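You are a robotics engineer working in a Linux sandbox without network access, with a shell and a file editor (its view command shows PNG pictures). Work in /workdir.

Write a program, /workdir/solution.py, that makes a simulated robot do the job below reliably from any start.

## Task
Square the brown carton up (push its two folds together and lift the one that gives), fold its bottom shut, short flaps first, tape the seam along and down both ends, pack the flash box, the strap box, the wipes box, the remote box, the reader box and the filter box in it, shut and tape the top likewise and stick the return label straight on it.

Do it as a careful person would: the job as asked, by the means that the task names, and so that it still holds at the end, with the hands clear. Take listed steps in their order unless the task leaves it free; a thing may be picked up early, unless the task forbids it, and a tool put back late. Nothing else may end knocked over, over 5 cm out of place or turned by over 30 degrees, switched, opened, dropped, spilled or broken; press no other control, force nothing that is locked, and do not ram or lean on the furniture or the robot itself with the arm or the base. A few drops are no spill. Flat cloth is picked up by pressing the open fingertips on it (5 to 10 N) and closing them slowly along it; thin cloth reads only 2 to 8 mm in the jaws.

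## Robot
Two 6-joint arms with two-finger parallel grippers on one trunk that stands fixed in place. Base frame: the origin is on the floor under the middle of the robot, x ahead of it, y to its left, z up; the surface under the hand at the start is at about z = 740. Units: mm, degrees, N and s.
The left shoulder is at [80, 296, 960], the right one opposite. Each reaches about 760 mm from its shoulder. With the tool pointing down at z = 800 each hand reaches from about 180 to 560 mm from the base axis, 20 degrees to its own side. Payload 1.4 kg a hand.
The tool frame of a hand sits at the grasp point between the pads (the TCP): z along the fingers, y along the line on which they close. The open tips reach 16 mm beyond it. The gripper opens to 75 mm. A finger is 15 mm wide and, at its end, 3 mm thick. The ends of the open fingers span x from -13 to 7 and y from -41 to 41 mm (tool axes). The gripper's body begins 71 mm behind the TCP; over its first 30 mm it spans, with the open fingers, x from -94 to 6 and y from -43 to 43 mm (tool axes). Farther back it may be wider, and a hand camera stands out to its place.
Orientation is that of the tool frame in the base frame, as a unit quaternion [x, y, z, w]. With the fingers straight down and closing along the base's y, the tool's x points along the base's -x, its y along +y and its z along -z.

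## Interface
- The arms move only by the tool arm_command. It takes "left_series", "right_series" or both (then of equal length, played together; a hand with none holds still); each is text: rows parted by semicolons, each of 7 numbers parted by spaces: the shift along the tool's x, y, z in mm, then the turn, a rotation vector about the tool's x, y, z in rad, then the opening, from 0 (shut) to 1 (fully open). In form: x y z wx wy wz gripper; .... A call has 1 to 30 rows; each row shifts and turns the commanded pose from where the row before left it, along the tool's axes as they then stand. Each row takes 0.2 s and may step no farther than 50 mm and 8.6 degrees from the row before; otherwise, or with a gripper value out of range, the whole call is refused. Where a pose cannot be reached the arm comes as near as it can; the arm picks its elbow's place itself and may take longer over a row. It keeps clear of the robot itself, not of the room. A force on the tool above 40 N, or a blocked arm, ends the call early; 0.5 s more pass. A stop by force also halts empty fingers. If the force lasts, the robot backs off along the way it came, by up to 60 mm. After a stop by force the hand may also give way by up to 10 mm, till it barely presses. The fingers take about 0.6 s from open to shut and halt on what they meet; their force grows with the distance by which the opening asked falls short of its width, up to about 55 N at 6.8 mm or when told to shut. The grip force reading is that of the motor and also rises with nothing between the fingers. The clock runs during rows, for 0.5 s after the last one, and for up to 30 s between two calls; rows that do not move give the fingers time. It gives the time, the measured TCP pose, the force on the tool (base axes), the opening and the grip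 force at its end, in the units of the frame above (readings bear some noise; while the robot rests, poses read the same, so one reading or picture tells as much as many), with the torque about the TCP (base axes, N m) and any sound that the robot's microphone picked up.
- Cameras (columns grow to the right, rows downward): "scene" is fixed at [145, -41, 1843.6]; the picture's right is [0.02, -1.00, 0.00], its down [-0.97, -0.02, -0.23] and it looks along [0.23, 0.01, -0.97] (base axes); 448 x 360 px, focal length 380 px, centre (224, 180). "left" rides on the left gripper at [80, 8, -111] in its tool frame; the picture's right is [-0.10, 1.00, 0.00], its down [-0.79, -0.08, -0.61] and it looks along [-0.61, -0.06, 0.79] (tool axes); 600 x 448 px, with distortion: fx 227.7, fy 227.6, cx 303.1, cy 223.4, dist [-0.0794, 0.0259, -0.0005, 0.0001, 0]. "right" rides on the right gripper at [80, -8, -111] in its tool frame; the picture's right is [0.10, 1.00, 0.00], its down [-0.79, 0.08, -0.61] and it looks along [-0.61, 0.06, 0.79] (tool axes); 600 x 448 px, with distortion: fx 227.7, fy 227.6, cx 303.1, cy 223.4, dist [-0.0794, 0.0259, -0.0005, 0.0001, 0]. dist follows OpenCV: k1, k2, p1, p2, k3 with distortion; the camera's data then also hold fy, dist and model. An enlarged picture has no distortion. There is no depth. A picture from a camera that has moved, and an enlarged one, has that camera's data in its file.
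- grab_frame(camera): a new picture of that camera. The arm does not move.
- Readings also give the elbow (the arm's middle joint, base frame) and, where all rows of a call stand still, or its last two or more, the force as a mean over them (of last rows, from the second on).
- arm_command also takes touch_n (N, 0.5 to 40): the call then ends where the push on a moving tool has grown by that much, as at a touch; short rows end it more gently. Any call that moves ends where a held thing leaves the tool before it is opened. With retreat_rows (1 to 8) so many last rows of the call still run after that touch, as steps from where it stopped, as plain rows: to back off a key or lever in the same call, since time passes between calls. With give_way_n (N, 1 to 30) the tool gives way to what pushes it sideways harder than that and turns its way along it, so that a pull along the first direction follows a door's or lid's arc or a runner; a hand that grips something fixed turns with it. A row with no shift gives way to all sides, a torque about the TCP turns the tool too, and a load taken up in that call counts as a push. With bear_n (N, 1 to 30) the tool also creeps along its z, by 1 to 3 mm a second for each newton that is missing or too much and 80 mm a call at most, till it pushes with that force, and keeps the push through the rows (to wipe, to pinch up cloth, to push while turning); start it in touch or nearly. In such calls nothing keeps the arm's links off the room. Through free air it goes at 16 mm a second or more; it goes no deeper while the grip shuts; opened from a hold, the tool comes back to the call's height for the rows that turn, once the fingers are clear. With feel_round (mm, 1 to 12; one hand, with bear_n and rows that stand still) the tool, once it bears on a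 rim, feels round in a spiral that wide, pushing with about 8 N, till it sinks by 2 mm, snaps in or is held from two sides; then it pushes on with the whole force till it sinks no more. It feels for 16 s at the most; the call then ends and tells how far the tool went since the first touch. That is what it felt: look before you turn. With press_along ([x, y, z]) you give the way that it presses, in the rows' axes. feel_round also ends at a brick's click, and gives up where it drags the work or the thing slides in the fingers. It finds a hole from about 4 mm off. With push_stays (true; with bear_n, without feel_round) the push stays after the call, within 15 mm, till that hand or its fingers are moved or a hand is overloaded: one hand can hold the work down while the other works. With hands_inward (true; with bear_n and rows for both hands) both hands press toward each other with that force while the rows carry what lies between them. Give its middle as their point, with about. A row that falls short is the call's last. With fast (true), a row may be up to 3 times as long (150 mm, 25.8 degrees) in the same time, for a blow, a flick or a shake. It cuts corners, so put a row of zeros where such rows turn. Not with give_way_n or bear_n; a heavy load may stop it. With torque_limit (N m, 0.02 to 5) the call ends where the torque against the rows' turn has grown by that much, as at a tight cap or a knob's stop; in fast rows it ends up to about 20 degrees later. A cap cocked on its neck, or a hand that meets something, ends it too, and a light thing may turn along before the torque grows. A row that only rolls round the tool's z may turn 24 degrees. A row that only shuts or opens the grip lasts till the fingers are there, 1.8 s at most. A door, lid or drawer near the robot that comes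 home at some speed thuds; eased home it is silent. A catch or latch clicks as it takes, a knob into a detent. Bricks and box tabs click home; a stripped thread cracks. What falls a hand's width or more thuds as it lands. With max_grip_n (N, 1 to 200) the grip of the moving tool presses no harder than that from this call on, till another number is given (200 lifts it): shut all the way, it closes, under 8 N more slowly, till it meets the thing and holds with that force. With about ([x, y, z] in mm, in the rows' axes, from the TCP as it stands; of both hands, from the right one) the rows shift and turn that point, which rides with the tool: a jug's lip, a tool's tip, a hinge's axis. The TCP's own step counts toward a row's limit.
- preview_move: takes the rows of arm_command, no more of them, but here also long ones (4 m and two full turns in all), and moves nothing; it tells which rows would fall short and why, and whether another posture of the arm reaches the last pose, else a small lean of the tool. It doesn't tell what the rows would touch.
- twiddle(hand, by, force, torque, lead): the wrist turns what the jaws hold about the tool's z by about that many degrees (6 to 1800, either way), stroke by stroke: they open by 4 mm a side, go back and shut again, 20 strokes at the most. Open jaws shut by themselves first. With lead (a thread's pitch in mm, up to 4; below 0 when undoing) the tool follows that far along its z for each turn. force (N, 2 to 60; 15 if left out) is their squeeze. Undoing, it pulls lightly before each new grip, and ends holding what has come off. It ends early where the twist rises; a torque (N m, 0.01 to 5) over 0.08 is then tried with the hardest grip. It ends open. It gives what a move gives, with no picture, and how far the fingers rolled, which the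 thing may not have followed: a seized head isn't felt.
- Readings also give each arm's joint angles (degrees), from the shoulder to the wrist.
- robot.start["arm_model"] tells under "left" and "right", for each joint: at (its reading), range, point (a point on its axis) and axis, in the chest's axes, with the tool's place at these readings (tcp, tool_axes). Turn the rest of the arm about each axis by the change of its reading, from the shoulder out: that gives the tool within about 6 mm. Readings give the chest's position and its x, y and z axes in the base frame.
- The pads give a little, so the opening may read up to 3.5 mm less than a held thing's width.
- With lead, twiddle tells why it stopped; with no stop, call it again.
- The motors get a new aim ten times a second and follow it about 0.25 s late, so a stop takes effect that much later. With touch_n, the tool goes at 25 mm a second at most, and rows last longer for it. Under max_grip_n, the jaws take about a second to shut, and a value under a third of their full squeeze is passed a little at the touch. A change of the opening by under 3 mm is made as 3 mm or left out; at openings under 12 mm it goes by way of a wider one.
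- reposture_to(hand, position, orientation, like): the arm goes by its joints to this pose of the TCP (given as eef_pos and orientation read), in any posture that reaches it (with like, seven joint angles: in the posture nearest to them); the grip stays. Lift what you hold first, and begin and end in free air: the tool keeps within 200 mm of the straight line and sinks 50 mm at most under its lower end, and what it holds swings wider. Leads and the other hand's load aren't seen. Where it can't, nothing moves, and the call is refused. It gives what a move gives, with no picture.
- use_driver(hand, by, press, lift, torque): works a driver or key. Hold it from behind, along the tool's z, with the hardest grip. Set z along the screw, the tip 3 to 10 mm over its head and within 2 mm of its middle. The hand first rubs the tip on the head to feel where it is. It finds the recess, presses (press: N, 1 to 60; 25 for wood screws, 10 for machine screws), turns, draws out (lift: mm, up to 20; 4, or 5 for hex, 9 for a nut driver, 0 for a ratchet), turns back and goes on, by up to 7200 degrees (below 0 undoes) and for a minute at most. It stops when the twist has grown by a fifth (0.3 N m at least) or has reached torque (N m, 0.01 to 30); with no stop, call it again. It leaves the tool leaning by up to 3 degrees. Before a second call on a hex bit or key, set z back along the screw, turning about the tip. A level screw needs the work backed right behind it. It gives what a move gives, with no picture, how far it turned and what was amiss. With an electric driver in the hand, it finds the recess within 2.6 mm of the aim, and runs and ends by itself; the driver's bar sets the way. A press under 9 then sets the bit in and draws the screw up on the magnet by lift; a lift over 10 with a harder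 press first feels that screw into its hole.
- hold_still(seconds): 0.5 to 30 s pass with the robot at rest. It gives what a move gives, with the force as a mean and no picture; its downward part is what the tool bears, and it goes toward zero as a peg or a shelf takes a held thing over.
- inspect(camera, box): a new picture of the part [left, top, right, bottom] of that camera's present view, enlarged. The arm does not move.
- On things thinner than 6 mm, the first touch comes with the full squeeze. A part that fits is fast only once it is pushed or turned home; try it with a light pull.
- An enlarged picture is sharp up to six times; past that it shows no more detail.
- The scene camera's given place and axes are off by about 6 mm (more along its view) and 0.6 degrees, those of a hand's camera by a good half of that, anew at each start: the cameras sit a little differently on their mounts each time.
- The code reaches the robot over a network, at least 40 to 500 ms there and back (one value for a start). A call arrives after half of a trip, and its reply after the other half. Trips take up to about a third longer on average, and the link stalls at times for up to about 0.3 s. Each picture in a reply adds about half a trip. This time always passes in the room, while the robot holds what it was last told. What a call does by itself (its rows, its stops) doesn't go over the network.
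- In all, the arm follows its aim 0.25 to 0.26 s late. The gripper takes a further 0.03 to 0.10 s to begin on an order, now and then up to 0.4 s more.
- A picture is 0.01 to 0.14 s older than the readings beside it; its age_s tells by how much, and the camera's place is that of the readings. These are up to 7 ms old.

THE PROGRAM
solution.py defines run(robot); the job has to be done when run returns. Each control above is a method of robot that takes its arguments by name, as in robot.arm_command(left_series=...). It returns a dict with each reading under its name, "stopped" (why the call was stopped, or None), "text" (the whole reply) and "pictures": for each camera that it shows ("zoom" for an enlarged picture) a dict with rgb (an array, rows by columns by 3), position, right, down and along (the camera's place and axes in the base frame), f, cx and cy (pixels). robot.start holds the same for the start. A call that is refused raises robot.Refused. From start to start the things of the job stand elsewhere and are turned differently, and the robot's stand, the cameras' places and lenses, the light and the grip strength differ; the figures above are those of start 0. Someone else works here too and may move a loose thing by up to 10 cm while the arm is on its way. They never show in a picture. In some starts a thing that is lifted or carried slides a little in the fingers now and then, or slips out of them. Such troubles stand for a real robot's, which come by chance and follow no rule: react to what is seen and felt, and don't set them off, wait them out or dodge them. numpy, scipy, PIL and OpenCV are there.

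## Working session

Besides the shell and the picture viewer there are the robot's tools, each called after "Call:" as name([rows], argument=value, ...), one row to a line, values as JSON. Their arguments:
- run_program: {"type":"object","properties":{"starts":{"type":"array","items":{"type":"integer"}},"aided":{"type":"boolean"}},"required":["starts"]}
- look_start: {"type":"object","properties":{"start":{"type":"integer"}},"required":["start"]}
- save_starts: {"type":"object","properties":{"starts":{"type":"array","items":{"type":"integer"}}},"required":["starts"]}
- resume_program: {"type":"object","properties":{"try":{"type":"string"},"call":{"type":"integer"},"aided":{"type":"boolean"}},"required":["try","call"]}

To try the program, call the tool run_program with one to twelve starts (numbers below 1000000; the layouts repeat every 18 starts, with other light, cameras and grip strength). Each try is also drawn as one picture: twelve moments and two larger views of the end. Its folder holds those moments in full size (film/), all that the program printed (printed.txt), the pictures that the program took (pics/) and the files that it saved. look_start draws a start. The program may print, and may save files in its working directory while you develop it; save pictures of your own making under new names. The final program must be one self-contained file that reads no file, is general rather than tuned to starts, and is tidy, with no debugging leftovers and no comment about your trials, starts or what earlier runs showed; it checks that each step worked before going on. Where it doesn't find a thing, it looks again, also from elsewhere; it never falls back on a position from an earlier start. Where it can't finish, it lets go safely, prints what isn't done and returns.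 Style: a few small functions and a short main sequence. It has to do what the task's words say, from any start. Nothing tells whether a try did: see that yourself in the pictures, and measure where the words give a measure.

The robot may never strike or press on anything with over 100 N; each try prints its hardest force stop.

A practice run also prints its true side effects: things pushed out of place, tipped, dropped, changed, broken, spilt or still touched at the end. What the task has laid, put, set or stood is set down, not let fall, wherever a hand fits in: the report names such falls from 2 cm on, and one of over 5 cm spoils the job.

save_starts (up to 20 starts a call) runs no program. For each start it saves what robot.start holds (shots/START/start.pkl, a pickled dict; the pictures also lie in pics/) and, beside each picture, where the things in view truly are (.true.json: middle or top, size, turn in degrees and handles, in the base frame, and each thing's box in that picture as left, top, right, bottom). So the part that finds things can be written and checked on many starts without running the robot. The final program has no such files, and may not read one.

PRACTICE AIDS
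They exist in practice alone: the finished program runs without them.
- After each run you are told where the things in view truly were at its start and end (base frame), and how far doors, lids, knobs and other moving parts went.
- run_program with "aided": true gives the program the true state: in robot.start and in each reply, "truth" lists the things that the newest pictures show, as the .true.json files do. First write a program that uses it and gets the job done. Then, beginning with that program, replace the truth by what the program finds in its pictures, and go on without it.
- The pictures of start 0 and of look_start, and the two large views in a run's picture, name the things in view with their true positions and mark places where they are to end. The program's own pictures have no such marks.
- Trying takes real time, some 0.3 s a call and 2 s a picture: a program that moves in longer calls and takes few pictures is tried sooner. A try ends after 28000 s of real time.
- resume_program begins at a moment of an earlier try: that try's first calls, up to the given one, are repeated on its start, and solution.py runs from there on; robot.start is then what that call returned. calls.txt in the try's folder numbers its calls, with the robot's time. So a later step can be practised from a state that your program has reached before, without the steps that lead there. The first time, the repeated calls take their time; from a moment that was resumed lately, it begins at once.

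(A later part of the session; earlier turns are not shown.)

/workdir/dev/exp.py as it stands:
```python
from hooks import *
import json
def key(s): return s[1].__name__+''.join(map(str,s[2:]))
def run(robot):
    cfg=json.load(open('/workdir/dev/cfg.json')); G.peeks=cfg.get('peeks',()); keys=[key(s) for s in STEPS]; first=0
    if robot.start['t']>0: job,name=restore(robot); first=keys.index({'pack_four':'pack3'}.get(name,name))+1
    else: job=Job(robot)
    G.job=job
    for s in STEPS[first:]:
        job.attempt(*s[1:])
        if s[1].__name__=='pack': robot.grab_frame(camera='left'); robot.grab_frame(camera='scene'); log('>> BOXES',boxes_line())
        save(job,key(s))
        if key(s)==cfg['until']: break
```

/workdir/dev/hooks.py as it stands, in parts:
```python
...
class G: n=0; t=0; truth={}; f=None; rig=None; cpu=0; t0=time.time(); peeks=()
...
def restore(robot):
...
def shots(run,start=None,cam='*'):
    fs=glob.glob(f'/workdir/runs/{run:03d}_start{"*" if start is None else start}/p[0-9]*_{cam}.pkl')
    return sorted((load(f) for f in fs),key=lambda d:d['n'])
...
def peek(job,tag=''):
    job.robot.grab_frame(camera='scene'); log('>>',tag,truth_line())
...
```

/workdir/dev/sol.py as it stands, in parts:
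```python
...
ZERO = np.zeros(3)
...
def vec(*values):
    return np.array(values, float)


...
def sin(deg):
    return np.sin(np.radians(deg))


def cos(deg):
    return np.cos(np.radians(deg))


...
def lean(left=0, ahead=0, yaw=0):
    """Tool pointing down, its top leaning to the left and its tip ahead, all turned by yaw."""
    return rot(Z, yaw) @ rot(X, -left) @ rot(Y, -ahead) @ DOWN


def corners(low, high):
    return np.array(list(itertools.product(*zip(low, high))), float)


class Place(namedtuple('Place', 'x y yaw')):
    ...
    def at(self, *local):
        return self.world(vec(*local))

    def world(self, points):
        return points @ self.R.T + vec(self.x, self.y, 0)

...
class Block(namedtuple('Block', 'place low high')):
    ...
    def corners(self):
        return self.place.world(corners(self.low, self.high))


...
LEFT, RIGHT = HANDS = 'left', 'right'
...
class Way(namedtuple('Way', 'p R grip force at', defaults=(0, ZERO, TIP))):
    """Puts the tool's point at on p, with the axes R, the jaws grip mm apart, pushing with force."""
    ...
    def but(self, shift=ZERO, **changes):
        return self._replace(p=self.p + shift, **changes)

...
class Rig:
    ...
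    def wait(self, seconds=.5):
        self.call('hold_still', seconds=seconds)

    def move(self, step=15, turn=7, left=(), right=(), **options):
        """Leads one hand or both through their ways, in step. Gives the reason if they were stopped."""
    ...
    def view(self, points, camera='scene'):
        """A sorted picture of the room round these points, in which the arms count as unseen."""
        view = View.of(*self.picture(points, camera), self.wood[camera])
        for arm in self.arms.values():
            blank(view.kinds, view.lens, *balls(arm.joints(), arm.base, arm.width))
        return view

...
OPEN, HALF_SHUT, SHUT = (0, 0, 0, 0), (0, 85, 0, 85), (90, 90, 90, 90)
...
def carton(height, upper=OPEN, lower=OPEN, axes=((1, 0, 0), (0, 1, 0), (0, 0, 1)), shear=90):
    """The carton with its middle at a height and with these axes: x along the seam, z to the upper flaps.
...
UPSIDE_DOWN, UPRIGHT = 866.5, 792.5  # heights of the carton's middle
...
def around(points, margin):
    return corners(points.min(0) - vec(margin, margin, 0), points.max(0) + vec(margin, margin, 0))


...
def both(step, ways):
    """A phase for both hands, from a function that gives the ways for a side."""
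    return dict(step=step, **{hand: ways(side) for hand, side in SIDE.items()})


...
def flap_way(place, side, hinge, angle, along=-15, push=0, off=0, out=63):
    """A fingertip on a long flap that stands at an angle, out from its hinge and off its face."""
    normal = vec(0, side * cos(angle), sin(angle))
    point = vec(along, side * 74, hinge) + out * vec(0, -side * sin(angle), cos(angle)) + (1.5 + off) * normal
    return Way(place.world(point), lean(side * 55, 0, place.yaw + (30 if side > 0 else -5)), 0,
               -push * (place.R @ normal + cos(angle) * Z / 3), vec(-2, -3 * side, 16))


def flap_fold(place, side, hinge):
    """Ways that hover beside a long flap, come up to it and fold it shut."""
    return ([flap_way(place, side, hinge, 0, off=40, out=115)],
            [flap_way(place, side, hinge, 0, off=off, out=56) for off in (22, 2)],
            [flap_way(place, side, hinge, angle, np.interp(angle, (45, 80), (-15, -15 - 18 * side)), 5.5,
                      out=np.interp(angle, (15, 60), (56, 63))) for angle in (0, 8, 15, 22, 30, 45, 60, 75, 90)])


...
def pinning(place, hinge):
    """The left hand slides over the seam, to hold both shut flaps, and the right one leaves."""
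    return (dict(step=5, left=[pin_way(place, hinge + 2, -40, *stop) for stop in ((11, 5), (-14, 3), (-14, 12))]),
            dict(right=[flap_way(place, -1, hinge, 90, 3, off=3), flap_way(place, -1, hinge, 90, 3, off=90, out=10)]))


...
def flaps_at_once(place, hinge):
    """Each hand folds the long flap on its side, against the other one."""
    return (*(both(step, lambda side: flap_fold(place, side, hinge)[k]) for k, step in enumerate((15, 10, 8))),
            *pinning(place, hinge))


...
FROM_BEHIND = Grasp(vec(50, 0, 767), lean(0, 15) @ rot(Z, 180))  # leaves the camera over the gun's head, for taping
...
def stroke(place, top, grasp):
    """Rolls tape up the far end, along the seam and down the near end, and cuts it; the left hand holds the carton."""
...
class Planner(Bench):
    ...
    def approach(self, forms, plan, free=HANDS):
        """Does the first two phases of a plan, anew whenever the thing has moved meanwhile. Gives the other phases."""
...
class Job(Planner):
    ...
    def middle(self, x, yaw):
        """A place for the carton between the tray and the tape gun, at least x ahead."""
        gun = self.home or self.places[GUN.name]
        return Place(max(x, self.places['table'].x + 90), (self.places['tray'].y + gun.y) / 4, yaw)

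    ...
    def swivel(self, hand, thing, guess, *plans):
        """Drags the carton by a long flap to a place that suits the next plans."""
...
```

```bash
cd /workdir; V="travel|swivel" W=200 tools/ll 2 "=== stand_up" 62
```

```text
=== stand_up call 223 t=385.3 cpu 32 wall 401
@224 fold_short_flaps/approach/find carton [294.7 19.4 -89.7] lw=89 in[291 19 911] -90.0
@230 fold_short_flaps/approach/find carton [295.2 23.4 -88.7] lw=89 in[291 19 911] -90.0
#231 t=403.7 shut_bottom/fold_short_flaps/approach l p[290.9 169.7 1023.3] e[-1.1 -0.1 0.3] F[0.8 -0.4 0.2] w0.0 
#231 t=403.7 shut_bottom/fold_short_flaps/approach r p[297.1 -126.8 1021.1] e[-1.3 -3.7 -1.9] F[-1.5 -0.9 -0.4] w0.0 
#232 t=406.5 shut_bottom/fold_short_flaps/approach l p[289.4 157 976] e[-2.9 0.2 1] F[1.1 0.3 0.2] w0.0 
#232 t=406.5 shut_bottom/fold_short_flaps/approach r p[298.1 -111.8 976] e[-0 -1.7 1] F[-1.2 1 0.9] w0.0 
#237 t=415.7 shut_bottom/fold_short_flaps l p[289.7 93.4 867.5] e[-4 2.6 -0.4] F[0.1 -2.2 1.3] w0.0 
#237 t=415.7 shut_bottom/fold_short_flaps r p[295.2 -46.7 866.7] e[-1.4 -2.7 -1.3] F[0.6 1.2 0.7] w0.0 
#239 t=433.3 shut_bottom/fold_short_flaps l p[293 73.1 1035.3] e[-1.2 1.7 0.8] F[0.4 1.7 -0.7] w0.0 
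#239 t=433.3 shut_bottom/fold_short_flaps r p[296.2 -27 1033.6] e[-0 -2.4 -0.9] F[-1.3 -2.4 -2.3] w0.0 
@244 fold_short_flaps/expect/find carton [294.7 21.4 -89.7] lbf=89 lw=89 rbf=89 in[292 19 911] -90.0
=== shut_bottom call 245 t=449.3 cpu 34 wall 458
@246 seal/shut_long_flaps/find carton [294.7 23.4 -89.7] lbf=89 lw=89 in[292 19 911] -90.0
@266 shut_long_flaps/approach/find carton [430.2 1.4 -23] in[426 -5 911] -24.0
@272 shut_long_flaps/approach/find carton [427.7 1.4 -23.5] lbf=88 lw=87 rbf=89 in[426 -5 911] -24.0
#273 t=495.4 seal/shut_long_flaps/approach l p[457.7 112.6 1031.1] e[-2.2 -0.7 -0.9] F[0.6 -0.1 -0.7] w0.0 
#273 t=495.4 seal/shut_long_flaps/approach r p[368.8 -100.1 1031] e[0.9 -1.6 -1] F[0.6 -0.2 -0.1] w0.0 
#274 t=499.4 seal/shut_long_flaps/approach l p[445.8 80.5 970.4] e[1 2.1 -2.6] F[1.8 1.1 -0.9] w0.0 
#274 t=499.4 seal/shut_long_flaps/approach r p[379.9 -67.2 970.4] e[-3.2 -3.5 -2.6] F[-0.7 -0.9 -0.2] w0.0 
#279 t=506.9 tape_bottom/seal/shut_long_flaps l p[494.3 87.4 925.6] e[92.5 62.8 7.1] F[7 18.7 11.3] w0.0 
#279 t=506.9 tape_bottom/seal/shut_long_flaps r p[393.2 -28.5 915.4] e[-32.8 -18.6 -3.1] F[-11.9 -17.8 18] w0.0 
FAIL do:1423 < shut_long_flaps:1665 < seal:1673 < tape_bottom:1765 a hand was stopped
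>> bbf=14 btf=18 ftf=-17 lbf=88 lw=87 rbf=89 in[444 24 908] -31.0
#281 t=509.7 recover l p[512.2 108.1 921.7] e[17.5 19.3 -1.1] F[3.2 2.1 0.1] w9.6 
#282 t=512.3 recover l p[482.8 106.5 1043.6] e[-0.7 1.7 -4.7] F[-0.1 -0.2 -0.1] w10.0 
#283 t=513.6 recover r p[412.9 -25.9 885.6] e[-0.9 -0.1 -3.4] F[-0.8 0.2 -0.2] w10.0 
#284 t=516.5 recover r p[404.9 -42.6 1009.7] e[-0.1 -0 -5.6] F[-0.1 -0.3 -0.3] w10.0 
@289 seal/shut_long_flaps/find carton [470.2 78.8 -27.5] lw=90 in[469 72 911] -28.0
@308 shut_long_flaps/approach/find carton [443.2 -4.6 -21.5] in[440 -7 911] -23.0
@314 shut_long_flaps/approach/find carton [438.7 -3.6 -21.5] bbf=3 ftf=-4 lbf=88 lw=87 rbf=88 in[440 -7 911] -23.0
#315 t=567.5 seal/shut_long_flaps/approach l p[466.2 111 1029.9] e[-0.9 1.7 -2.1] F[2.3 0.4 1.1] w0.0 
#315 t=567.5 seal/shut_long_flaps/approach r p[384.1 -106.4 1029.3] e[1.7 -0.8 -2.7] F[0 -0.4 -0.6] w0.0 
#316 t=571.5 seal/shut_long_flaps/approach l p[453.9 77.4 970.5] e[0.8 3.4 -2.5] F[0.2 0.4 -0.7] w0.0 
#316 t=571.5 seal/shut_long_flaps/approach r p[392.9 -71.8 970.6] e[-3.5 -1.6 -2.4] F[-0.7 -0.3 -0.2] w0.0 
#321 t=579.0 tape_bottom/seal/shut_long_flaps l p[418.9 26.9 910.1] e[6.9 8.2 -8.4] F[1.7 0.4 4.1] w0.0 
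#321 t=579.0 tape_bottom/seal/shut_long_flaps r p[425.3 -18.6 916] e[-12.2 -3.6 -2.5] F[-3.7 -4.6 6.6] w0.0 
#322 t=582.0 tape_bottom/seal/shut_long_flaps l p[407.6 10.6 901.2] e[11.3 12.6 -17.8] F[2.7 2.3 13.5] w0.0 
#323 t=584.6 tape_bottom/seal/shut_long_flaps r p[417.7 -63.8 1003.2] e[-0.4 0.4 -5.3] F[-0.4 -0.4 -0.7] w0.0 
@323 tape_bottom/seal/shut_long_flaps carton [438.7 -3.6 -21.5] 
?325 take/approach/find tape gun rejected [278.9 -532.4 69.5] ['0.07/-0.20']
?326 approach/find/seek tape gun rejected [277.9 -553.9 72.5] ['0.11/-0.02']
?329 approach/find/seek tape gun rejected [277.9 -553.9 72.5] ['0.11/-0.03']
@333 take/approach/find tape gun [289.4 -558.9 62.5] off[9.4 3.1 1.5]
@337 take/approach/find tape gun [287.4 -558.9 62.2] off[7.4 3.1 1.2]
#338 t=614.4 seal/take/approach r p[305.8 -520.7 829.3] e[-0.7 2.1 -0.8] F[0 0.4 0.4] w59.6 
#339 t=618.4 seal/take/approach r p[311 -514.6 749.9] e[-0.8 -2.2 -0.2] F[-0.1 0.2 0.4] w59.6 
#343 t=622.0 tape_bottom/seal/take r p[311.1 -514.1 749.6] e[-0.7 -1.6 -0.5] F[-0.2 0.8 0.9] w21.8 
#344 t=624.6 tape_bottom/seal/take r p[308.6 -523.8 835.6] e[2.2 -1 -4.5] F[-0.1 -0.2 -5] w21.8 
@349 tape_bottom/seal/find carton [458.2 60 -6] bbf=91 lbf=104 lw=92 rbf=93 in[468 37 910] -24.0
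GRASP@354 tape gun [0 -0 -1] [0 0 0] true-was [-5.9 -2 1.8] true-now [-6.2 -2.9 2] tilt 90 age 0
#355 t=642.0 tape_bottom/seal l p[419.5 52.8 904.5] e[2.6 2.5 -14.5] F[1.8 -3.9 12.2] w0.0 
#355 t=642.0 tape_bottom/seal r p[601.5 45.5 974.5] e[-5.9 1.2 0.5] F[0 0.2 -3.8] w21.8 
LIMIT tape_bottom/seal right -14 [21.3 67.9 6.3 46.6 -54.8 -30.4]
#356 t=644.5 tape_bottom/seal r p[567 18.3 792.5] e[-30.5 -27.1 -85.5] F[5.7 0.1 -4.1] w21.8 
FAIL do:1423 < seal:1679 < tape_bottom:1765 a hand was stopped
>> bbf=91 ftf=-5 lbf=101 lw=92 rbf=93 in[463 84 909] -18.0
#358 t=646.7 recover l p[416.1 48.7 910.4] e[-0.8 -5.6 10.6] F[-1.5 0.5 2.4] w9.6 
#359 t=649.3 recover l p[410.4 73.6 1022.4] e[-0.3 -0.1 -1.8] F[-0.7 -0.3 -0.2] w10.0 
LIMIT recover right -12 [21.2 67.9 8.5 46.3 -54.7 -30.5]
#360 t=651.5 recover r p[596 52.3 981.9] e[-1 2 11.1] F[2.6 0.5 -4.3] w21.8 
LIMIT recover right -37 [18.6 74.7 -17.3 77.9 -55.2 -33.4]
```

```bash
cd /workdir; for r in runs/10[89]_start* runs/110_start*; do echo $r; grep -E "lbf|rbf" $r/log.txt | sed -n '1p;2p;3p' | cut -c1-150; done; ls runs | tail -30 | tr '\n' ' '
```

```text
runs/108_start0
@222 fold_short_flaps/expect/find carton [296.9 -17.5 -87.7] lw=87 rbf=87 in[292. -14. 911.] -88.0
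@224 turn_bottom/swivel/find carton [296.9 -17.5 -87.7] lw=87 rbf=87 in[292. -14. 911.] -88.0
@225 swivel/approach/find carton [296.9 -17.5 -87.7] lw=87 rbf=87 in[292. -14. 911.] -88.0
runs/108_start1
>> lbf=6 ltf=5 lw=64 in[267. 82. 819.] -56.0
>> lbf=4 lw=44 in[297. 154. 872.] -69.0
runs/108_start2
runs/108_start9
runs/109_start0
@749 stick_label/find carton [410.8 -16.3 21. ] btf=90 ftf=90 lbf=90 ltf=90 lw=89 rtf=90 in[408. -16. 748.] 21.0
runs/110_start1
@245 fold_short_flaps/expect/find carton [270.8 88.2 -87.2] lbf=86 lw=90 rbf=87 in[277. 91. 911.] -87.0
@247 turn_bottom/swivel/find carton [270.8 88.2 -87.2] lbf=86 lw=90 in[277. 91. 911.] -87.0
@248 swivel/approach/find carton [270.8 88.2 -87.2] lbf=86 lw=90 in[277. 91. 911.] -87.0
runs/110_start9
@247 fold_short_flaps/expect/find carton [427.3 -29.2 -90.1] lbf=87 lw=89 rbf=86 in[433. -24. 911.] -89.0
@254 swivel/approach/find carton [427.3 -29.2 -88.4] lbf=87 lw=89 rbf=86 in[433. -24. 911.] -89.0
@266 turn_bottom/swivel/find carton [475.5 -6.5 -22.5] lbf=87 lw=87 rbf=86 in[479. -2. 911.] -22.0
092_start44 092_start45 092_start53 093_start0 093_start1 093_start11 093_start9 094_start11 095_start11 096_start11 097_start11 098_start11 099_start11 100_start11 101_start11 102_start11 103_start11 104_start11 105_start11 106_start11 107_start11 108_start0 108_start1 108_start2 108_start9 109_start0 110_start1 110_start9 111_start2 111_start9 
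```

```bash
cd /workdir/dev; cat > /tmp/a.py <<'E'
from hooks import *
for run,st,n in((111,9,269),(111,2,272),(111,2,314),(110,1,275),(108,0,245)):
    S=[d for d in shots(run,st) if d['n']<=n+3]
    d=S[-1]; print(run,st,d['n'],d['where'])
    for k,v in d['truth'].items():
        if 'carton' in k and ('bottom' in k or 'wall' in k or 'inside' in k) and (run,st)==(111,9): print('  ',k,{a:b for a,b in v.items() if a not in('name','box','handles','kind')})
    print('  ',[(k[13:],v.get('now')) for k,v in d['truth'].items() if 'carton' in k and 'now' in v and v['n']>d['n']-9])
E
python3 /tmp/a.py 2>&1 | cut -c1-260 || true; PYTHONPATH=. python3 /tmp/a.py | cut -c1-300
```

```text
Traceback (most recent call last):
  File "/tmp/a.py", line 1, in <module>
    from hooks import *
ModuleNotFoundError: No module named 'hooks'Traceback (most recent call last):
  File "/tmp/a.py", line 1, in <module>
    from hooks import *
  File "/workdir/dev/hooks.py", line 2, in <module>
    import pickle,sys,glob,os,time,traceback,numpy as np,cv2
ModuleNotFoundError: No module named 'cv2'
```

```bash
cd /workdir; for r in runs/108_start0 runs/110_start1 runs/110_start9; do echo $r; sed 's/ q\[[^]]*\]//' $r/log.txt | sed -n '/=== turn_bottom/,$p' | grep -v travel | head -11 | cut -c1-150; done
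```

```text
runs/108_start0
=== turn_bottom call 242 t=424.6 cpu 34 wall 436
@243 tape_bottom/seal/find carton [437.1 -29.8 -23.3] in[431. -30. 911.] -23.0
@244 seal/approach/find carton [437.1 -29.8 -23.3] in[431. -30. 911.] -23.0
@250 seal/approach/find carton [434.1 -28.3 -23.6] lbf=88 lw=87 rbf=86 in[431. -30. 911.] -23.0
#251 t=436.8 tape_bottom/seal/approach l p[464.6 84.1 1029.6] e[-2. 0.5 -2.4] F[1. 0.1 1. ] w0.0 
#251 t=436.8 tape_bottom/seal/approach r p[375.4 -127.2 1030.4] e[1.2 0.9 -1.6] F[0.4 0.4 0. ] w0.0 
#252 t=440.4 tape_bottom/seal/approach l p[451.3 52. 979.2] e[-0.1 3.2 -3.8] F[0.4 -0.4 -0.2] w0.0 
#252 t=440.4 tape_bottom/seal/approach r p[387. -95.8 981.7] e[-2.4 -2.4 -1.3] F[-1.4 -0.5 0.3] w0.0 
#257 t=447.8 tape_bottom/seal l p[420.2 -0.1 920.5] e[11.9 5. 2. ] F[-0.8 0.7 7.2] w0.0 
#257 t=447.8 tape_bottom/seal r p[426.3 -39.5 920.3] e[-6.2 0. 1.8] F[-2.3 1.2 5.8] w0.0 
#258 t=450.7 tape_bottom/seal l p[400.5 -19.2 919.4] e[8.6 5.9 0.4] F[0.7 2.7 13.8] w0.0 
runs/110_start1
=== turn_bottom call 265 t=433.4 cpu 45 wall 518
@266 tape_bottom/seal/find carton [428.7 89.3 -18.2] lbf=86 lw=87 in[434. 91. 911.] -18.0
@267 seal/approach/find carton [428.7 89.3 -18.2] lbf=86 lw=87 in[434. 91. 911.] -18.0
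@273 seal/approach/find carton [427.2 90.3 -19.2] lbf=86 lw=87 rbf=87 in[434. 91. 911.] -18.0
#274 t=443.8 tape_bottom/seal/approach l p[452.9 202.7 1031.3] e[1.9 -1.6 -0.7] F[-1.5 -0.7 -0.2] w0.0 
#274 t=443.8 tape_bottom/seal/approach r p[374.2 -11.3 1029.9] e[-1. 2.6 -2.1] F[0.6 0. 0.5] w0.0 
#275 t=447.3 tape_bottom/seal/approach l p[442.3 169. 981.9] e[3.7 0.6 -1.1] F[1.7 1.6 -0.1] w0.0 
#275 t=447.3 tape_bottom/seal/approach r p[385.7 21.7 980.7] e[-1.9 -0.3 -2.3] F[-0.9 -1.6 -0.7] w0.0 
#280 t=453.9 tape_bottom/seal l p[406.4 114. 920.3] e[6.8 2.5 1.8] F[-0.1 1.3 8.1] w0.0 
#280 t=453.9 tape_bottom/seal r p[416.8 83.3 919. ] e[-9.7 4.4 0.5] F[-0.9 -1.3 6.4] w0.0 
#281 t=456.7 tape_bottom/seal l p[389.4 91.4 918.1] e[4.5 1.3 -0.9] F[1.9 1.7 14.3] w0.0 
runs/110_start9
=== turn_bottom call 267 t=488.3 cpu 43 wall 566
@268 tape_bottom/seal/find carton [476. -6.5 -23. ] in[479. -2. 911.] -22.0
@269 seal/approach/find carton [475.5 -6.5 -23. ] in[479. -2. 911.] -22.0
@275 seal/approach/find carton [471. -2.5 -22.5] lbf=87 lw=87 rbf=86 in[479. -2. 911.] -22.0
#276 t=501.2 tape_bottom/seal/approach l p[503.2 112. 1025.9] e[1.9 2. -6.1] F[4. 0.2 1.2] w0.0 
#276 t=501.2 tape_bottom/seal/approach r p[416. -103.5 1031.5] e[3. -0.1 -0.5] F[0.9 0.5 -0.6] w0.0 
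#277 t=504.9 tape_bottom/seal/approach l p[490.1 78.4 980.1] e[3.3 3.6 -2.9] F[2.4 0.4 1.4] w0.0 
#277 t=504.9 tape_bottom/seal/approach r p[427.3 -70.1 981.4] e[-0.2 -1.8 -1.6] F[-0.8 -1.5 -0.2] w0.0 
#282 t=512.7 tape_bottom/seal l p[441.9 31.4 889.3] e[-2.9 11.1 -29.2] F[0.5 0.2 -0.5] w0.0 
#282 t=512.7 tape_bottom/seal r p[462.2 -17.1 906.6] e[-7.3 -3.3 -11.9] F[-0.7 0.3 3.8] w0.0 
#283 t=515.6 tape_bottom/seal l p[425.5 24.9 852.3] e[-3.2 25. -66.7] F[-1.1 -0.6 -0.7] w0.0 
```

```bash
cd /workdir; sed -n '120,200p' dev/hooks.py; ls -la dev/exp*.py; which python3; cat tools/feas; cat src/4_things.py | sed -n 1,75p
```

```text
def resumed(run,st,name):
    f=f'/workdir/runs/{run:03d}_start{st}/s_{name}.pk'; open('/workdir/dev/from','w').write(f); print(f'{run:03d}_start{st}',pickle.load(open(f,'rb'))['n'])

_do=Planner.do
def do(s,*phases):
    for p in phases:
        _do(s,p)
        if any(k in [f.name for f in traceback.extract_stack()] for k in G.peeks) and not any(k in where() for k in('steer','approach')): peek(s)
Planner.do=do

def boxes_line():
    i=G.truth['brown carton inside']; P=Place(*i['top'][:2],i['yaw']).facing(G.job.places['carton'].yaw)
    return ' '.join(f"{b.name[:3]}{P.local(vec(*t['centre'])).round()}{wrap(t['yaw']+90-P.yaw,180):.0f}/{t.get('tilt')}" for b in BOXES for t in [G.truth.get(b.name)] if t and t['n']>G.n-3 and norm(P.local(vec(*t['centre']))[:2])<170)

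_recover=Planner.recover
def recover(s):
    e=sys.exc_info(); log('FAIL',' < '.join(f'{f.name}:{f.lineno}' for f in traceback.extract_tb(e[2])[:0:-1] if f.filename.endswith('sol.py')),e[1]); peek(s); return _recover(s)
Planner.recover=recover
_check=Planner.check_grasp
def check(s,hand,*near):
    a=s.arms[hand]; g=a.grasp; _check(s,hand,*near); t=G.truth.get({"label":"return label"}.get(a.held.name) or TRUE.get(a.held.name,(a.held.name,))[0]); p,R=a.grasp.pose(*a.pose()); p0,R0=g.pose(*a.pose())
    c=vec(94,17,769) if 'gun' in a.held.name else a.held.freight.middle
    log(f'GRASP@{G.n}',a.held.name,g.local(a.grasp.p),rotvec(g.R.T@a.grasp.R),'true-was',vec(*t['centre'])-p0-R0@c,'true-now',vec(*t['centre'])-p-R@c,'tilt',t.get('tilt'),'age',G.n-t['n'])
Planner.check_grasp=check
_stays=Bench.stays
def stays(s,name,near):
    r=_stays(s,name,near)
    if not r: log(f'MOVED@{G.n}',name,true_place(name) and vec(*true_place(name)),vec(*s.places[name]))
    return r
Bench.stays=stays
View.__new__.__defaults__=(1,)
-rw-r--r-- 1 agent agent  620 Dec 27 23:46 dev/exp.py
-rw-r--r-- 1 agent agent  620 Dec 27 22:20 dev/exp_main.py
-rw-r--r-- 1 agent agent 1456 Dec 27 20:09 dev/exp_old.py
/bin/python3
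#!/bin/bash
cd /workdir/dev; (python3 feas.py 0 1 2 3 4 5 6 7 8 > /tmp/f1 &  python3 feas.py 9 10 11 12 13 14 15 16 17 > /tmp/f2; wait); cat /tmp/f1 /tmp/f2


# ---------------------------------------------------------------- the things of the job

NEUTRAL, COLOURED = (GREY, DARK, WHITE), (RED, GREEN, BLUE, YELLOW)
BROWN = paint([CARD, TAPE], either=[*COLOURED, DARK])
CONTENTS = paint([CARD, TAPE, *COLOURED], [*NEUTRAL, PALE])
GUN_LEVEL = 769
ROLLER = vec(238.5, -33.5, GUN_LEVEL)  # in the lying gun's frame, whose x runs from the handle to the head
OPEN, HALF_SHUT, SHUT = (0, 0, 0, 0), (0, 85, 0, 85), (90, 90, 90, 90)
AJAR = (50, 85, 50, 85), (50, 85, 0, 85), (0, 85, 50, 85)

# shape and solids are in the thing's frame; clue: kinds of pixel, the point that they show and their least area;
# period: the turn after which it looks the same; match: how well a picture has to agree
Thing = namedtuple('Thing', 'name shape solids clue period match freight', defaults=[None])
# what the jaws read on a thing and how hard they grip it, its weight and where that acts, and balls that cover it
Freight = namedtuple('Freight', 'width squeeze weight middle balls')


def drum(x, y, radius, half):
    return np.array([(x + radius * cos(a), y + radius * sin(a), z) for a in range(0, 360, 18) for z in (-half, half)])


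def placed(shape, x, y, yaw):
    return posed(shape, vec(x, y, 0), rot(Z, yaw))


def box_thing(name, length, width, height, kinds):
    low, high = (-length / 2, -width / 2, 744), (length / 2, width / 2, 744 + height)
    shape = [halo(vec(*low) - (12, 12, 0), vec(*high) + (12, 12, 0), kinds[:1]),
             (corners(low, high), paint(kinds, [GREY, WHITE, PALE], [*COLOURED, DARK]))]
    level = 744 + height / 2
    return Thing(name + ' box', shape, [(low, high)], (kinds, (0, 0, high[2]), 500), 90 if length == width else 180, .6,
                 Freight(width - .5, 25, 1, level * Z, vec(*((x * (length / 2 - 16), 0, level, 22) for x in (-1, 0, 1)))))


@functools.cache
def carton(height, upper=OPEN, lower=OPEN, axes=((1, 0, 0), (0, 1, 0), (0, 0, 1)), shear=90):
    """The carton with its middle at a height and with these axes: x along the seam, z to the upper flaps.

    The flaps' angles count inward and are given for the left, near, right and far one.
    """
    across = vec(cos(shear), sin(shear), 0)
    ring = [x * X + y * across for x, y in ((110, 75), (-110, 75), (-110, -75), (110, -75))]
    parts = []
    for a, b, inward, *angles in zip(ring, np.roll(ring, -1, 0), (-Y, X, Y, -X), upper, lower):
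        hinges = [np.array([end + side * 50.5 * Z - thick * inward for end in (a, b) for thick in (-1, 1.5)])
                  for side in (1, -1)]
        parts += [np.vstack(hinges)] + [np.vstack([hinge, hinge + 76 * (side * cos(angle) * Z + sin(angle) * inward)])
                                        for side, hinge, angle in zip((1, -1), hinges, angles)]
    contents = [(corners((-100, -65, -45), (100, 65, 15)), CONTENTS)] * (lower == SHUT)
    shape = posed([(points, BROWN) for points in parts] + contents, height * Z, vec(*axes).T)
    low, high = points_of(shape).min(0), points_of(shape).max(0)
    return Thing('carton', [halo(low - (20, 20, 0), high + 20, [CARD]), (points_of(shape), 0 * BROWN), *shape],
                 [(low, high)], ((CARD,), (0, 0, height), 3000), 180, .58)


def points_of(shape):
    return np.vstack([points for points, _ in solid(shape)])


def lying(shear=90):
    """The carton on a long wall, opened by this angle, with its bottom flaps toward -x."""
    return carton(742 + 75 * sin(shear), axes=((0, -1, 0), (0, 0, 1), (-1, 0, 0)), shear=shear) if shear else FLAT


GUN_SHAPE = [(drum(235, -32.5, 11.5, 27), paint([DARK], [TAPE, CARD, GREY])),
             (corners((-57, -9.5, -15), (70, 9.5, 15)), paint([RED])),
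             (drum(131, 26, 54, 25), paint([TAPE, RED], [CARD]))]
GUN_BALLS = vec((-40, 0, 16), (0, 0, 16), (105, 3, 30), (105, 50, 30), (155, 3, 30), (155, 50, 30), (195, -12, 30),
                (228, -25, 28))
GUN = Thing('tape gun', posed(GUN_SHAPE, GUN_LEVEL * Z, np.eye(3)),
            [((-57, -11, 0), (73, 11, 787)), ((77, -28, 0), (185, 80, 798)), ((170, -45, 0), (250, 20, 798))],
            ((TAPE,), (131, 26, 785), 500), 360, .65,
            Freight(21.8, 200, 4.6, vec(60, 10, 773), np.insert(GUN_BALLS, 2, GUN_LEVEL, 1)))
```

```bash
cd /workdir/dev; PYTHONPATH=.:$PYTHONPATH python3 /tmp/a.py 2>&1 | cut -c1-250
cat > exp.py <<'E'
from hooks import *
def run(robot):
    job,name=restore(robot); G.job=job
    H=UPSIDE_DOWN; hinge=H+50.5; up=carton(H,HALF_SHUT,OPEN)
    job.swivel(LEFT,up,job.middle(450,-22),lambda place:flaps_at_once(place,hinge),lambda place:stroke(place,hinge+2,FROM_BEHIND))
    job.approach([up],lambda place:flaps_at_once(place,hinge)); place=job.places['carton']
    def way(side,angle,push):
        w=flap_way(place,side,hinge,angle,push=push,out=60)
        return w.but(force=w.force+push*cos(angle)*Z/3)
    for angle,push in ((0,0),(0,2),(0,4),(0,6),(8,6),(15,6),(22,6),(30,6),(45,6)):
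        job.move(**both(8,lambda side:[way(side,angle,push)])); job.wait(); peek(job,f'{angle} {push}')
        if push==4 or angle in(15,):
            for cam in HANDS: robot.grab_frame(camera=cam)
            job.view(around(place.world(corners((-110,-75,900),(110,75,990))),30))
E
```

```text
111 9 269 shut_long_flaps/approach/find
   brown carton inside {'top': [479.0, -4.0, 911.0], 'size': [208.0, 138.0], 'yaw': -22.0, 'n': 269}
   brown carton back bottom flap {'centre': [514.0, 65.0, 955.0], 'moves': 'turns', 'axis': [0.93, -0.38, 0.0], 'pivot': [514.0, 65.0, 917.0], 'now': -0.2, 'shut_open': [90.0, 0.0], 'n': 269}
   brown carton right bottom flap {'centre': [551.0, -31.0, 916.0], 'moves': 'turns', 'axis': [-0.42, -0.91, 0.0], 'pivot': [586.0, -47.0, 913.0], 'now': 85.6, 'shut_open': [90.0, 0.0], 'n': 269}
   brown carton back wall {'centre': [514.0, 65.0, 866.0], 'moves': 'turns', 'axis': [0.0, 0.0, 1.0], 'pivot': [615.0, 22.0, 866.0], 'now': 92.6, 'shut_open': [90.0, 0.0], 'n': 269}
   brown carton front bottom flap {'centre': [450.0, -75.0, 955.0], 'moves': 'turns', 'axis': [-0.93, 0.38, 0.0], 'pivot': [450.0, -75.0, 917.0], 'now': 0.1, 'shut_open': [90.0, 0.0], 'n': 269}
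   brown carton left bottom flap {'centre': [413.0, 21.0, 916.0], 'moves': 'turns', 'axis': [0.42, 0.91, 0.0], 'pivot': [379.0, 37.0, 913.0], 'now': 86.2, 'shut_open': [90.0, 0.0], 'n': 269}
   brown carton left wall {'centre': [379.0, 37.0, 866.0], 'moves': 'turns', 'axis': [0.0, 0.0, 1.0], 'pivot': [411.0, 105.0, 866.0], 'now': 87.4, 'shut_open': [90.0, 0.0], 'n': 269}
   brown carton right wall {'centre': [586.0, -47.0, 866.0], 'moves': 'turns', 'axis': [0.0, 0.0, 1.0], 'pivot': [553.0, -115.0, 866.0], 'now': 87.4, 'shut_open': [90.0, 0.0], 'n': 268}
   [('back bottom flap', -0.2), ('right bottom flap', 85.6), ('back wall', 92.6), ('front bottom flap', 0.1), ('left bottom flap', 86.2), ('left wall', 87.4), ('front top flap', -0.9), ('right wall', 87.4)]
111 2 272 shut_long_flaps/approach/find
   [('back bottom flap', 0.8), ('back wall', 92.6), ('front bottom flap', 0.1), ('left bottom flap', 88.5), ('left wall', 87.4), ('back top flap', 0.0), ('right wall', 87.4), ('right bottom flap', 88.9)]
111 2 314 shut_long_flaps/approach/find
   [('back bottom flap', 2.9), ('back wall', 92.6), ('front bottom flap', 1.1), ('left bottom flap', 88.2), ('left wall', 87.4), ('back top flap', 4.7), ('front top flap', -4.0), ('right wall', 87.4), ('right bottom flap', 88.5)]
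110 1 278 seal/approach/stays
   [('back bottom flap', 0.8), ('front bottom flap', 1.4), ('back wall', 92.5), ('left bottom flap', 86.5), ('left wall', 87.5), ('front top flap', 0.7), ('right bottom flap', 86.8), ('right wall', 87.5)]
108 0 248 seal/approach/find
   [('front bottom flap', -0.9), ('left bottom flap', 88.4), ('back bottom flap', 0.4), ('left wall', 87.4), ('back wall', 92.6), ('right bottom flap', 86.5), ('right wall', 87.4)]
```

Call:
resume_program(try="111_start9", call=243, aided=true)

```text
start 9: the program ran to its end; ended at 521 s after 64 calls; force stops 0; side effects: rt carton back bottom is still touched; rt carton front bottom is still touched; picture: runs/112_start9/film.png
truly, at the start (base frame, mm): brown carton middle [542.0, 69.0, 742.0], turned -105.0 degrees; flash box middle [675.0, 360.0, 764.0], turned -88.0 degrees; brown carton inside top [499.0, 81.0, 818.0], turned -105.0 degrees; strap box middle [678.0, 270.0, 760.0], turned -88.0 degrees; wipes box middle [470.0, 352.0, 758.0], turned -88.0 degrees; remote box middle [465.0, 262.0, 757.0], turned -88.0 degrees; reader box middle [568.0, 266.0, 755.0], turned -88.0 degrees; filter box middle [570.0, 356.0, 754.0], turned -88.0 degrees; return label middle [607.0, -470.0, 815.0], turned -84.0 degrees; brown carton back bottom flap middle [418.0, -53.0, 751.0], turned to 0.0 degrees (shut 90.0, open 0.0); brown carton right bottom flap middle [412.0, -87.0, 744.0], turned to -0.0 degrees (shut 90.0, open 0.0); brown carton back wall middle [503.0, -76.0, 751.0], turned to 178.0 degrees (shut 90.0, open 0.0); brown carton front bottom flap middle [457.0, 92.0, 742.0], turned to 0.0 degrees (shut 90.0, open 0.0); brown carton left bottom flap middle [469.0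, 125.0, 748.0], turned to 0.0 degrees (shut 90.0, open 0.0); brown carton back top flap middle [589.0, -99.0, 751.0], turned to 0.0 degrees (shut 90.0, open 0.0); brown carton left wall middle [551.0, 103.0, 748.0], turned to 2.0 degrees (shut 90.0, open 0.0)
truly, at the end (base frame, mm): brown carton middle [436.0, -99.0, 866.0], turned -26.0 degrees; flash box middle [675.0, 360.0, 764.0], turned -88.0 degrees; brown carton inside top [470.0, -29.0, 911.0], turned -26.0 degrees; strap box middle [678.0, 270.0, 760.0], turned -88.0 degrees; wipes box middle [470.0, 352.0, 758.0], turned -88.0 degrees; remote box middle [465.0, 262.0, 757.0], turned -88.0 degrees; reader box middle [568.0, 266.0, 755.0], turned -88.0 degrees; filter box middle [570.0, 356.0, 754.0], turned -88.0 degrees; return label middle [607.0, -470.0, 815.0], turned -84.0 degrees; brown carton front bottom flap middle [451.0, -67.0, 932.0], turned to 66.4 degrees (shut 90.0, open 0.0); brown carton back bottom flap middle [505.0, 32.0, 955.0], turned to 9.4 degrees (shut 90.0, open 0.0); brown carton left bottom flap middle [405.0, 0.0, 914.0], turned to 89.0 degrees (shut 90.0, open 0.0); brown carton back wall middle [507.0, 38.0, 866.0], turned to 92.0 degrees (shut 90.0, open 0.0); brown carton right bottom flap middle [539.0, -61.0, 915.0], turned to 87.4 degrees (shut 90.0, open 0.0); brown carton left wall middle [371.0, 18.0, 866.0], turned to 88.0 degrees (shut 90.0, open 0.0); brown carton right wall middle [573.0, -79.0, 866.0], turned to 88.0 degrees (shut 90.0, open 0.0)
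truly, parts that move: brown carton back bottom flap turns from 90 (shut) to 0 (open) degrees: 0 at the start, -1.8 to 16.3 on the way, 9.4 at the end; brown carton right bottom flap turns from 90 (shut) to 0 (open) degrees: -0 at the start, -0 to 141.6 on the way, 87.4 at the end; brown carton back wall turns from 90 (shut) to 0 (open) degrees: 178 at the start, 45 to 178 on the way, 92 at the end; brown carton front bottom flap turns from 90 (shut) to 0 (open) degrees: 0 at the start, 0 to 66.7 on the way, 66.4 at the end; brown carton left bottom flap turns from 90 (shut) to 0 (open) degrees: 0 at the start, 0 to 142.4 on the way, 89 at the end; brown carton back top flap turns from 90 (shut) to 0 (open) degrees: 0 at the start, 0 to 0.2 on the way, 0.2 at the end; brown carton left wall turns from 90 (shut) to 0 (open) degrees: 2 at the start, 2 to 135 on the way, 88 at the end; brown carton left top flap turns from 90 (shut) to 0 (open) degrees: 0 at the start, 0 to 0 on the way, 0 at the end
```

```bash
cd /workdir; V="travel|swivel|@" W=200 tools/ll 9 "." 62
```

```text
RESTORED /workdir/runs/111_start9/s_shut_bottom.pk miss 0.2
#269 t=488.7 approach l p[505.9 108.2 1025] e[3.3 1.8 -7] F[1.8 0.5 -0.5] w0.0 
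#269 t=488.7 approach r p[410.6 -105.5 1031.4] e[0.2 -0.1 -0.6] F[-0.2 0.7 -0.9] w0.0 
#270 t=492.7 approach l p[490.5 73.9 969] e[3 2.4 -4] F[0.6 0.9 -0.3] w0.0 
#270 t=492.7 approach r p[422.9 -72 971.4] e[-2.7 -1.5 -1.6] F[-1.6 -1.1 0.2] w0.0 
#275 t=496.4 l p[490.8 74.3 972.2] e[4.2 4.6 -4.8] F[0.6 1.2 -0.8] w0.0 
#275 t=496.4 r p[424.3 -71.1 973.8] e[-2.1 -2.4 -3.2] F[-1.4 -2 -0.2] w0.0 
>> 0 0 lbf=86 lw=88 rbf=86 in[479 -4 911] -22.0
#278 t=499.0 l p[489.6 71.2 974.6] e[2.9 1.5 -2.4] F[1.5 2.1 0.3] w0.0 
#278 t=499.0 r p[425.3 -68.8 977.3] e[-1.1 -0.1 0.3] F[-1 -2.3 -0.2] w0.0 
>> 0 2 bbf=3 fbf=4 lbf=86 lw=88 rbf=86 in[479 -4 911] -23.0
#281 t=501.5 l p[487.1 68.8 976.8] e[0.4 -0.9 -0.2] F[2.3 2 0.3] w0.0 
#281 t=501.5 r p[427.2 -66.3 980.6] e[0.9 2.4 3.6] F[-0.9 -2.7 0.6] w0.0 
>> 0 4 bbf=6 fbf=6 lbf=86 lw=88 rbf=86 in[479 -4 911] -23.0
#287 t=505.3 l p[483.3 64.3 981.7] e[-3.4 -5.4 4.7] F[1.1 4.6 -1] w0.0 
#287 t=505.3 r p[429.4 -63.6 985.4] e[3 5.1 8.4] F[-0.7 -4 0.8] w0.0 
>> 0 6 bbf=10 fbf=9 lbf=86 lw=88 rbf=86 in[479 -4 911] -23.0
#290 t=508.0 l p[484 61.2 976.8] e[0.7 -0.8 0.1] F[2.9 5.3 0.8] w0.0 
#290 t=508.0 r p[430.1 -59.4 981.5] e[0.4 1.7 4.9] F[-3.2 -5.6 1] w0.0 
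>> 8 6 bbf=13 fbf=14 lbf=86 lw=88 rbf=86 in[479 -4 911] -23.0
#293 t=510.6 l p[484.5 59.6 972.5] e[4.1 4.1 -2.9] F[5.7 6.3 2.2] w0.0 
#293 t=510.6 r p[432.3 -55.3 977.6] e[-0.3 -0.8 2.2] F[-2.5 -5.9 2.4] w0.0 
>> 15 6 bbf=15 fbf=18 lbf=86 lw=88 rbf=86 in[479 -5 911] -23.0
#299 t=514.2 l p[485 58 966.2] e[7.3 9 -7] F[0.7 7.3 2.3] w0.0 
#299 t=514.2 r p[434.3 -49.1 974.2] e[-1.1 -1 1] F[-2.2 -6.3 2.5] w0.0 
>> 22 6 bbf=15 fbf=27 lbf=87 lw=88 rbf=86 in[478 -7 911] -23.0
#302 t=517.0 l p[483.7 53.6 959.7] e[9.1 11.6 -10] F[4.6 7.7 2] w0.0 
#302 t=517.0 r p[437 -43.9 967.3] e[-1.5 -2.9 -2.4] F[-3.4 -6.4 1.7] w0.0 
>> 30 6 bbf=16 fbf=40 lbf=87 lw=89 rbf=86 in[477 -12 911] -23.0
#305 t=519.7 l p[481.5 45.3 943] e[11.9 14.9 -17.5] F[4.2 5.1 1.6] w0.0 
#305 t=519.7 r p[439.3 -35.6 950.1] e[-4.2 -6.1 -10.4] F[-3.6 -5.3 2.1] w0.0 
>> 45 6 bbf=9 fbf=66 lbf=89 lw=88 rbf=87 in[470 -29 911] -26.0
```

```bash
cd /workdir; cat tools/ed; tools/ed <<'E'
fn('flap_way','''def flap_way(place, side, hinge, angle, along=-15, push=0, off=0, out=61):
    """A fingertip on a long flap that stands at an angle, out from its hinge and off its face."""
    normal = vec(0, side * cos(angle), sin(angle))
    point = vec(along, side * 74, hinge) + out * vec(0, -side * sin(angle), cos(angle)) + (1.5 + off) * normal
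    axes = lean(side * np.interp(angle, (22, 75), (28, 55)), 0, place.yaw + (30 if side > 0 else -5))
    return Way(place.world(point), axes, 0, -push * place.R @ normal, vec(-2, -3 * side, 16))
''')
fn('flap_fold','''def flap_fold(place, side, hinge):
    """Ways that hover beside a long flap, come up to it and fold it shut."""
    return ([flap_way(place, side, hinge, 0, off=40, out=115)],
            [flap_way(place, side, hinge, 0, off=off, out=56) for off in (22, 2)],
            [flap_way(place, side, hinge, angle, np.interp(angle, (45, 80), (-15, -15 - 18 * side)), 5.5,
                      out=np.interp(angle, (15, 60), (56, 61))) for angle in FOLD])
''')
sub(("def flap_way(", "FOLD = 0, 8, 15, 22, 30, 45, 60, 75, 90\n\n\ndef flap_way("))
fn('flaps_at_once','''def second_flap(place, hinge):
    """The right hand holds its long flap shut, and the carton with it, while the left one folds the other flap."""
    _, near, fold = flap_fold(place, 1, hinge)
    return (dict(step=10, left=near),
            dict(step=8, left=fold, right=[flap_hold(place, hinge, 6 * cos(angle)) for angle in FOLD]),
            *pinning(place, hinge))


def flap_hold(place, hinge, push=0):
    return flap_way(place, -1, hinge, 90, 12, out=58).but(force=place.R @ (0, push, -14))


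def bottom_flaps(place, hinge):
    """The left hand backs the empty carton up, low on its own long flap, while the right one is folded."""
    def back(push=0, off=0):
        return flap_way(place, 1, hinge, 0, push=push, off=off, out=30)

    hover, near, fold = flap_fold(place, -1, hinge)
    return (dict(left=flap_fold(place, 1, hinge)[0], right=hover),
            dict(step=10, left=[back(off=22), back(off=2)], right=near),
            dict(step=8, left=[back(5.5 * cos(angle)) for angle in FOLD], right=fold),
            dict(step=8, left=[back(off=10)], right=[flap_hold(place, hinge)]),
            *second_flap(place, hinge))
''')
fn('flaps_in_turn','''def top_flaps(place, hinge):
    """The left hand holds the near short flap down on the boxes while the right long flap is folded."""
    def press(along, z, *force):
        return Way(place.at(along, 28, hinge + z), lean(-4, 25, place.yaw), 0, place.R @ (force or ZERO))

    (hover, near, fold), (beside,) = flap_fold(place, -1, hinge), flap_fold(place, 1, hinge)[0]
    return (dict(left=[press(-58, 110)], right=hover),
            dict(left=[press(-58, 60)]),
            dict(step=8, left=[press(-58, 32), press(-52, 2, 0, 0, -3), press(-50, -17, 0, 0, -13)]),
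            dict(step=10, right=near),
            dict(step=8, left=10 * [press(-50, -17, 0, -4, -13)], right=fold + [flap_hold(place, hinge)]),
            dict(step=12, left=[press(-52, 7), press(-70, 120), beside.but(25 * Z), beside]),
            *second_flap(place, hinge))
''')
sub(("plan = holding if form is shut else flaps_in_turn","plan = holding if form is shut else plan"),
    ("OPEN, flaps_at_once)","OPEN, bottom_flaps)"),("SHUT, flaps_in_turn)","SHUT, top_flaps)"))
E
cat > dev/exp.py <<'E'
from hooks import *
def run(robot):
    job,name=restore(robot); G.job=job
    H=UPSIDE_DOWN; hinge=H+50.5; up=carton(H,HALF_SHUT,OPEN)
    job.swivel(LEFT,up,job.middle(450,-22),lambda place:bottom_flaps(place,hinge),lambda place:stroke(place,hinge+2,FROM_BEHIND))
    rest=job.approach([up],lambda place:bottom_flaps(place,hinge))
    for ph in rest:
        n=max(len(ph.get(h,())) for h in HANDS)
        if n==9:
            for a,b in((0,2),(2,4),(4,5),(5,6),(6,7),(7,9)):
                job.move(**{k:(v[a:b] if k in HANDS else v) for k,v in ph.items()}); peek(job,FOLD[b-1])
        else: job.move(**ph); peek(job)
E
```

```text
#!/bin/bash
# runs a python edit script from stdin with sub() and fn() at hand
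cd /workdir/tools; { echo "from sub import *"; cat; } | python3 -
```

Call:
resume_program(try="111_start9", call=243, aided=true)

```text
start 9: the program ran to its end; ended at 528 s after 63 calls; force stops 0; side effects: rt carton back bottom is still touched; rt carton front bottom is still touched; picture: runs/113_start9/film.png
truly, at the start (base frame, mm): brown carton middle [542.0, 69.0, 742.0], turned -105.0 degrees; flash box middle [675.0, 360.0, 764.0], turned -88.0 degrees; brown carton inside top [499.0, 81.0, 818.0], turned -105.0 degrees; strap box middle [678.0, 270.0, 760.0], turned -88.0 degrees; wipes box middle [470.0, 352.0, 758.0], turned -88.0 degrees; remote box middle [465.0, 262.0, 757.0], turned -88.0 degrees; reader box middle [568.0, 266.0, 755.0], turned -88.0 degrees; filter box middle [570.0, 356.0, 754.0], turned -88.0 degrees; return label middle [607.0, -470.0, 815.0], turned -84.0 degrees; brown carton back bottom flap middle [418.0, -53.0, 751.0], turned to 0.0 degrees (shut 90.0, open 0.0); brown carton right bottom flap middle [412.0, -87.0, 744.0], turned to -0.0 degrees (shut 90.0, open 0.0); brown carton back wall middle [503.0, -76.0, 751.0], turned to 178.0 degrees (shut 90.0, open 0.0); brown carton front bottom flap middle [457.0, 92.0, 742.0], turned to 0.0 degrees (shut 90.0, open 0.0); brown carton left bottom flap middle [469.0, 125.0, 748.0], turned to 0.0 degrees (shut 90.0, open 0.0); brown carton back top flap middle [589.0, -99.0, 751.0], turned to 0.0 degrees (shut 90.0, open 0.0); brown carton left wall middle [551.0, 103.0, 748.0], turned to 2.0 degrees (shut 90.0, open 0.0)
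truly, at the end (base frame, mm): brown carton middle [465.0, -92.0, 866.0], turned -10.0 degrees; flash box middle [675.0, 360.0, 764.0], turned -88.0 degrees; brown carton inside top [479.0, -17.0, 911.0], turned -10.0 degrees; strap box middle [678.0, 270.0, 760.0], turned -88.0 degrees; wipes box middle [470.0, 352.0, 758.0], turned -88.0 degrees; remote box middle [465.0, 262.0, 757.0], turned -88.0 degrees; reader box middle [568.0, 266.0, 755.0], turned -88.0 degrees; filter box middle [570.0, 356.0, 754.0], turned -88.0 degrees; return label middle [607.0, -470.0, 815.0], turned -84.0 degrees; brown carton left bottom flap middle [405.0, -3.0, 912.0], turned to 92.3 degrees (shut 90.0, open 0.0); brown carton back bottom flap middle [484.0, 21.0, 917.0], turned to 89.9 degrees (shut 90.0, open 0.0); brown carton front bottom flap middle [472.0, -55.0, 917.0], turned to 90.5 degrees (shut 90.0, open 0.0); brown carton left wall middle [368.0, 4.0, 866.0], turned to 90.4 degrees (shut 90.0, open 0.0); brown carton back wall middle [491.0, 59.0, 866.0], turned to 89.6 degrees (shut 90.0, open 0.0); brown carton right bottom flap middle [550.0, -30.0, 911.0], turned to 92.8 degrees (shut 90.0, open 0.0); brown carton left top flap middle [368.0, 4.0, 781.0], turned to 0.0 degrees (shut 90.0, open 0.0)
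truly, parts that move: brown carton back bottom flap turns from 90 (shut) to 0 (open) degrees: 0 at the start, -1.4 to 90.3 on the way, 89.9 at the end; brown carton right bottom flap turns from 90 (shut) to 0 (open) degrees: -0 at the start, -0 to 92.8 on the way, 92.8 at the end; brown carton back wall turns from 90 (shut) to 0 (open) degrees: 178 at the start, 89.6 to 178 on the way, 89.6 at the end; brown carton front bottom flap turns from 90 (shut) to 0 (open) degrees: 0 at the start, 0 to 90.5 on the way, 90.5 at the end; brown carton left bottom flap turns from 90 (shut) to 0 (open) degrees: 0 at the start, 0 to 92.3 on the way, 92.3 at the end; brown carton back top flap turns from 90 (shut) to 0 (open) degrees: 0 at the start, 0 to 3 on the way, 3 at the end; brown carton left wall turns from 90 (shut) to 0 (open) degrees: 2 at the start, 2 to 90.4 on the way, 90.4 at the end; brown carton right wall turns from 90 (shut) to 0 (open) degrees: 88.5 at the start, 87.4 to 90.4 on the way, 90.4 at the end
```

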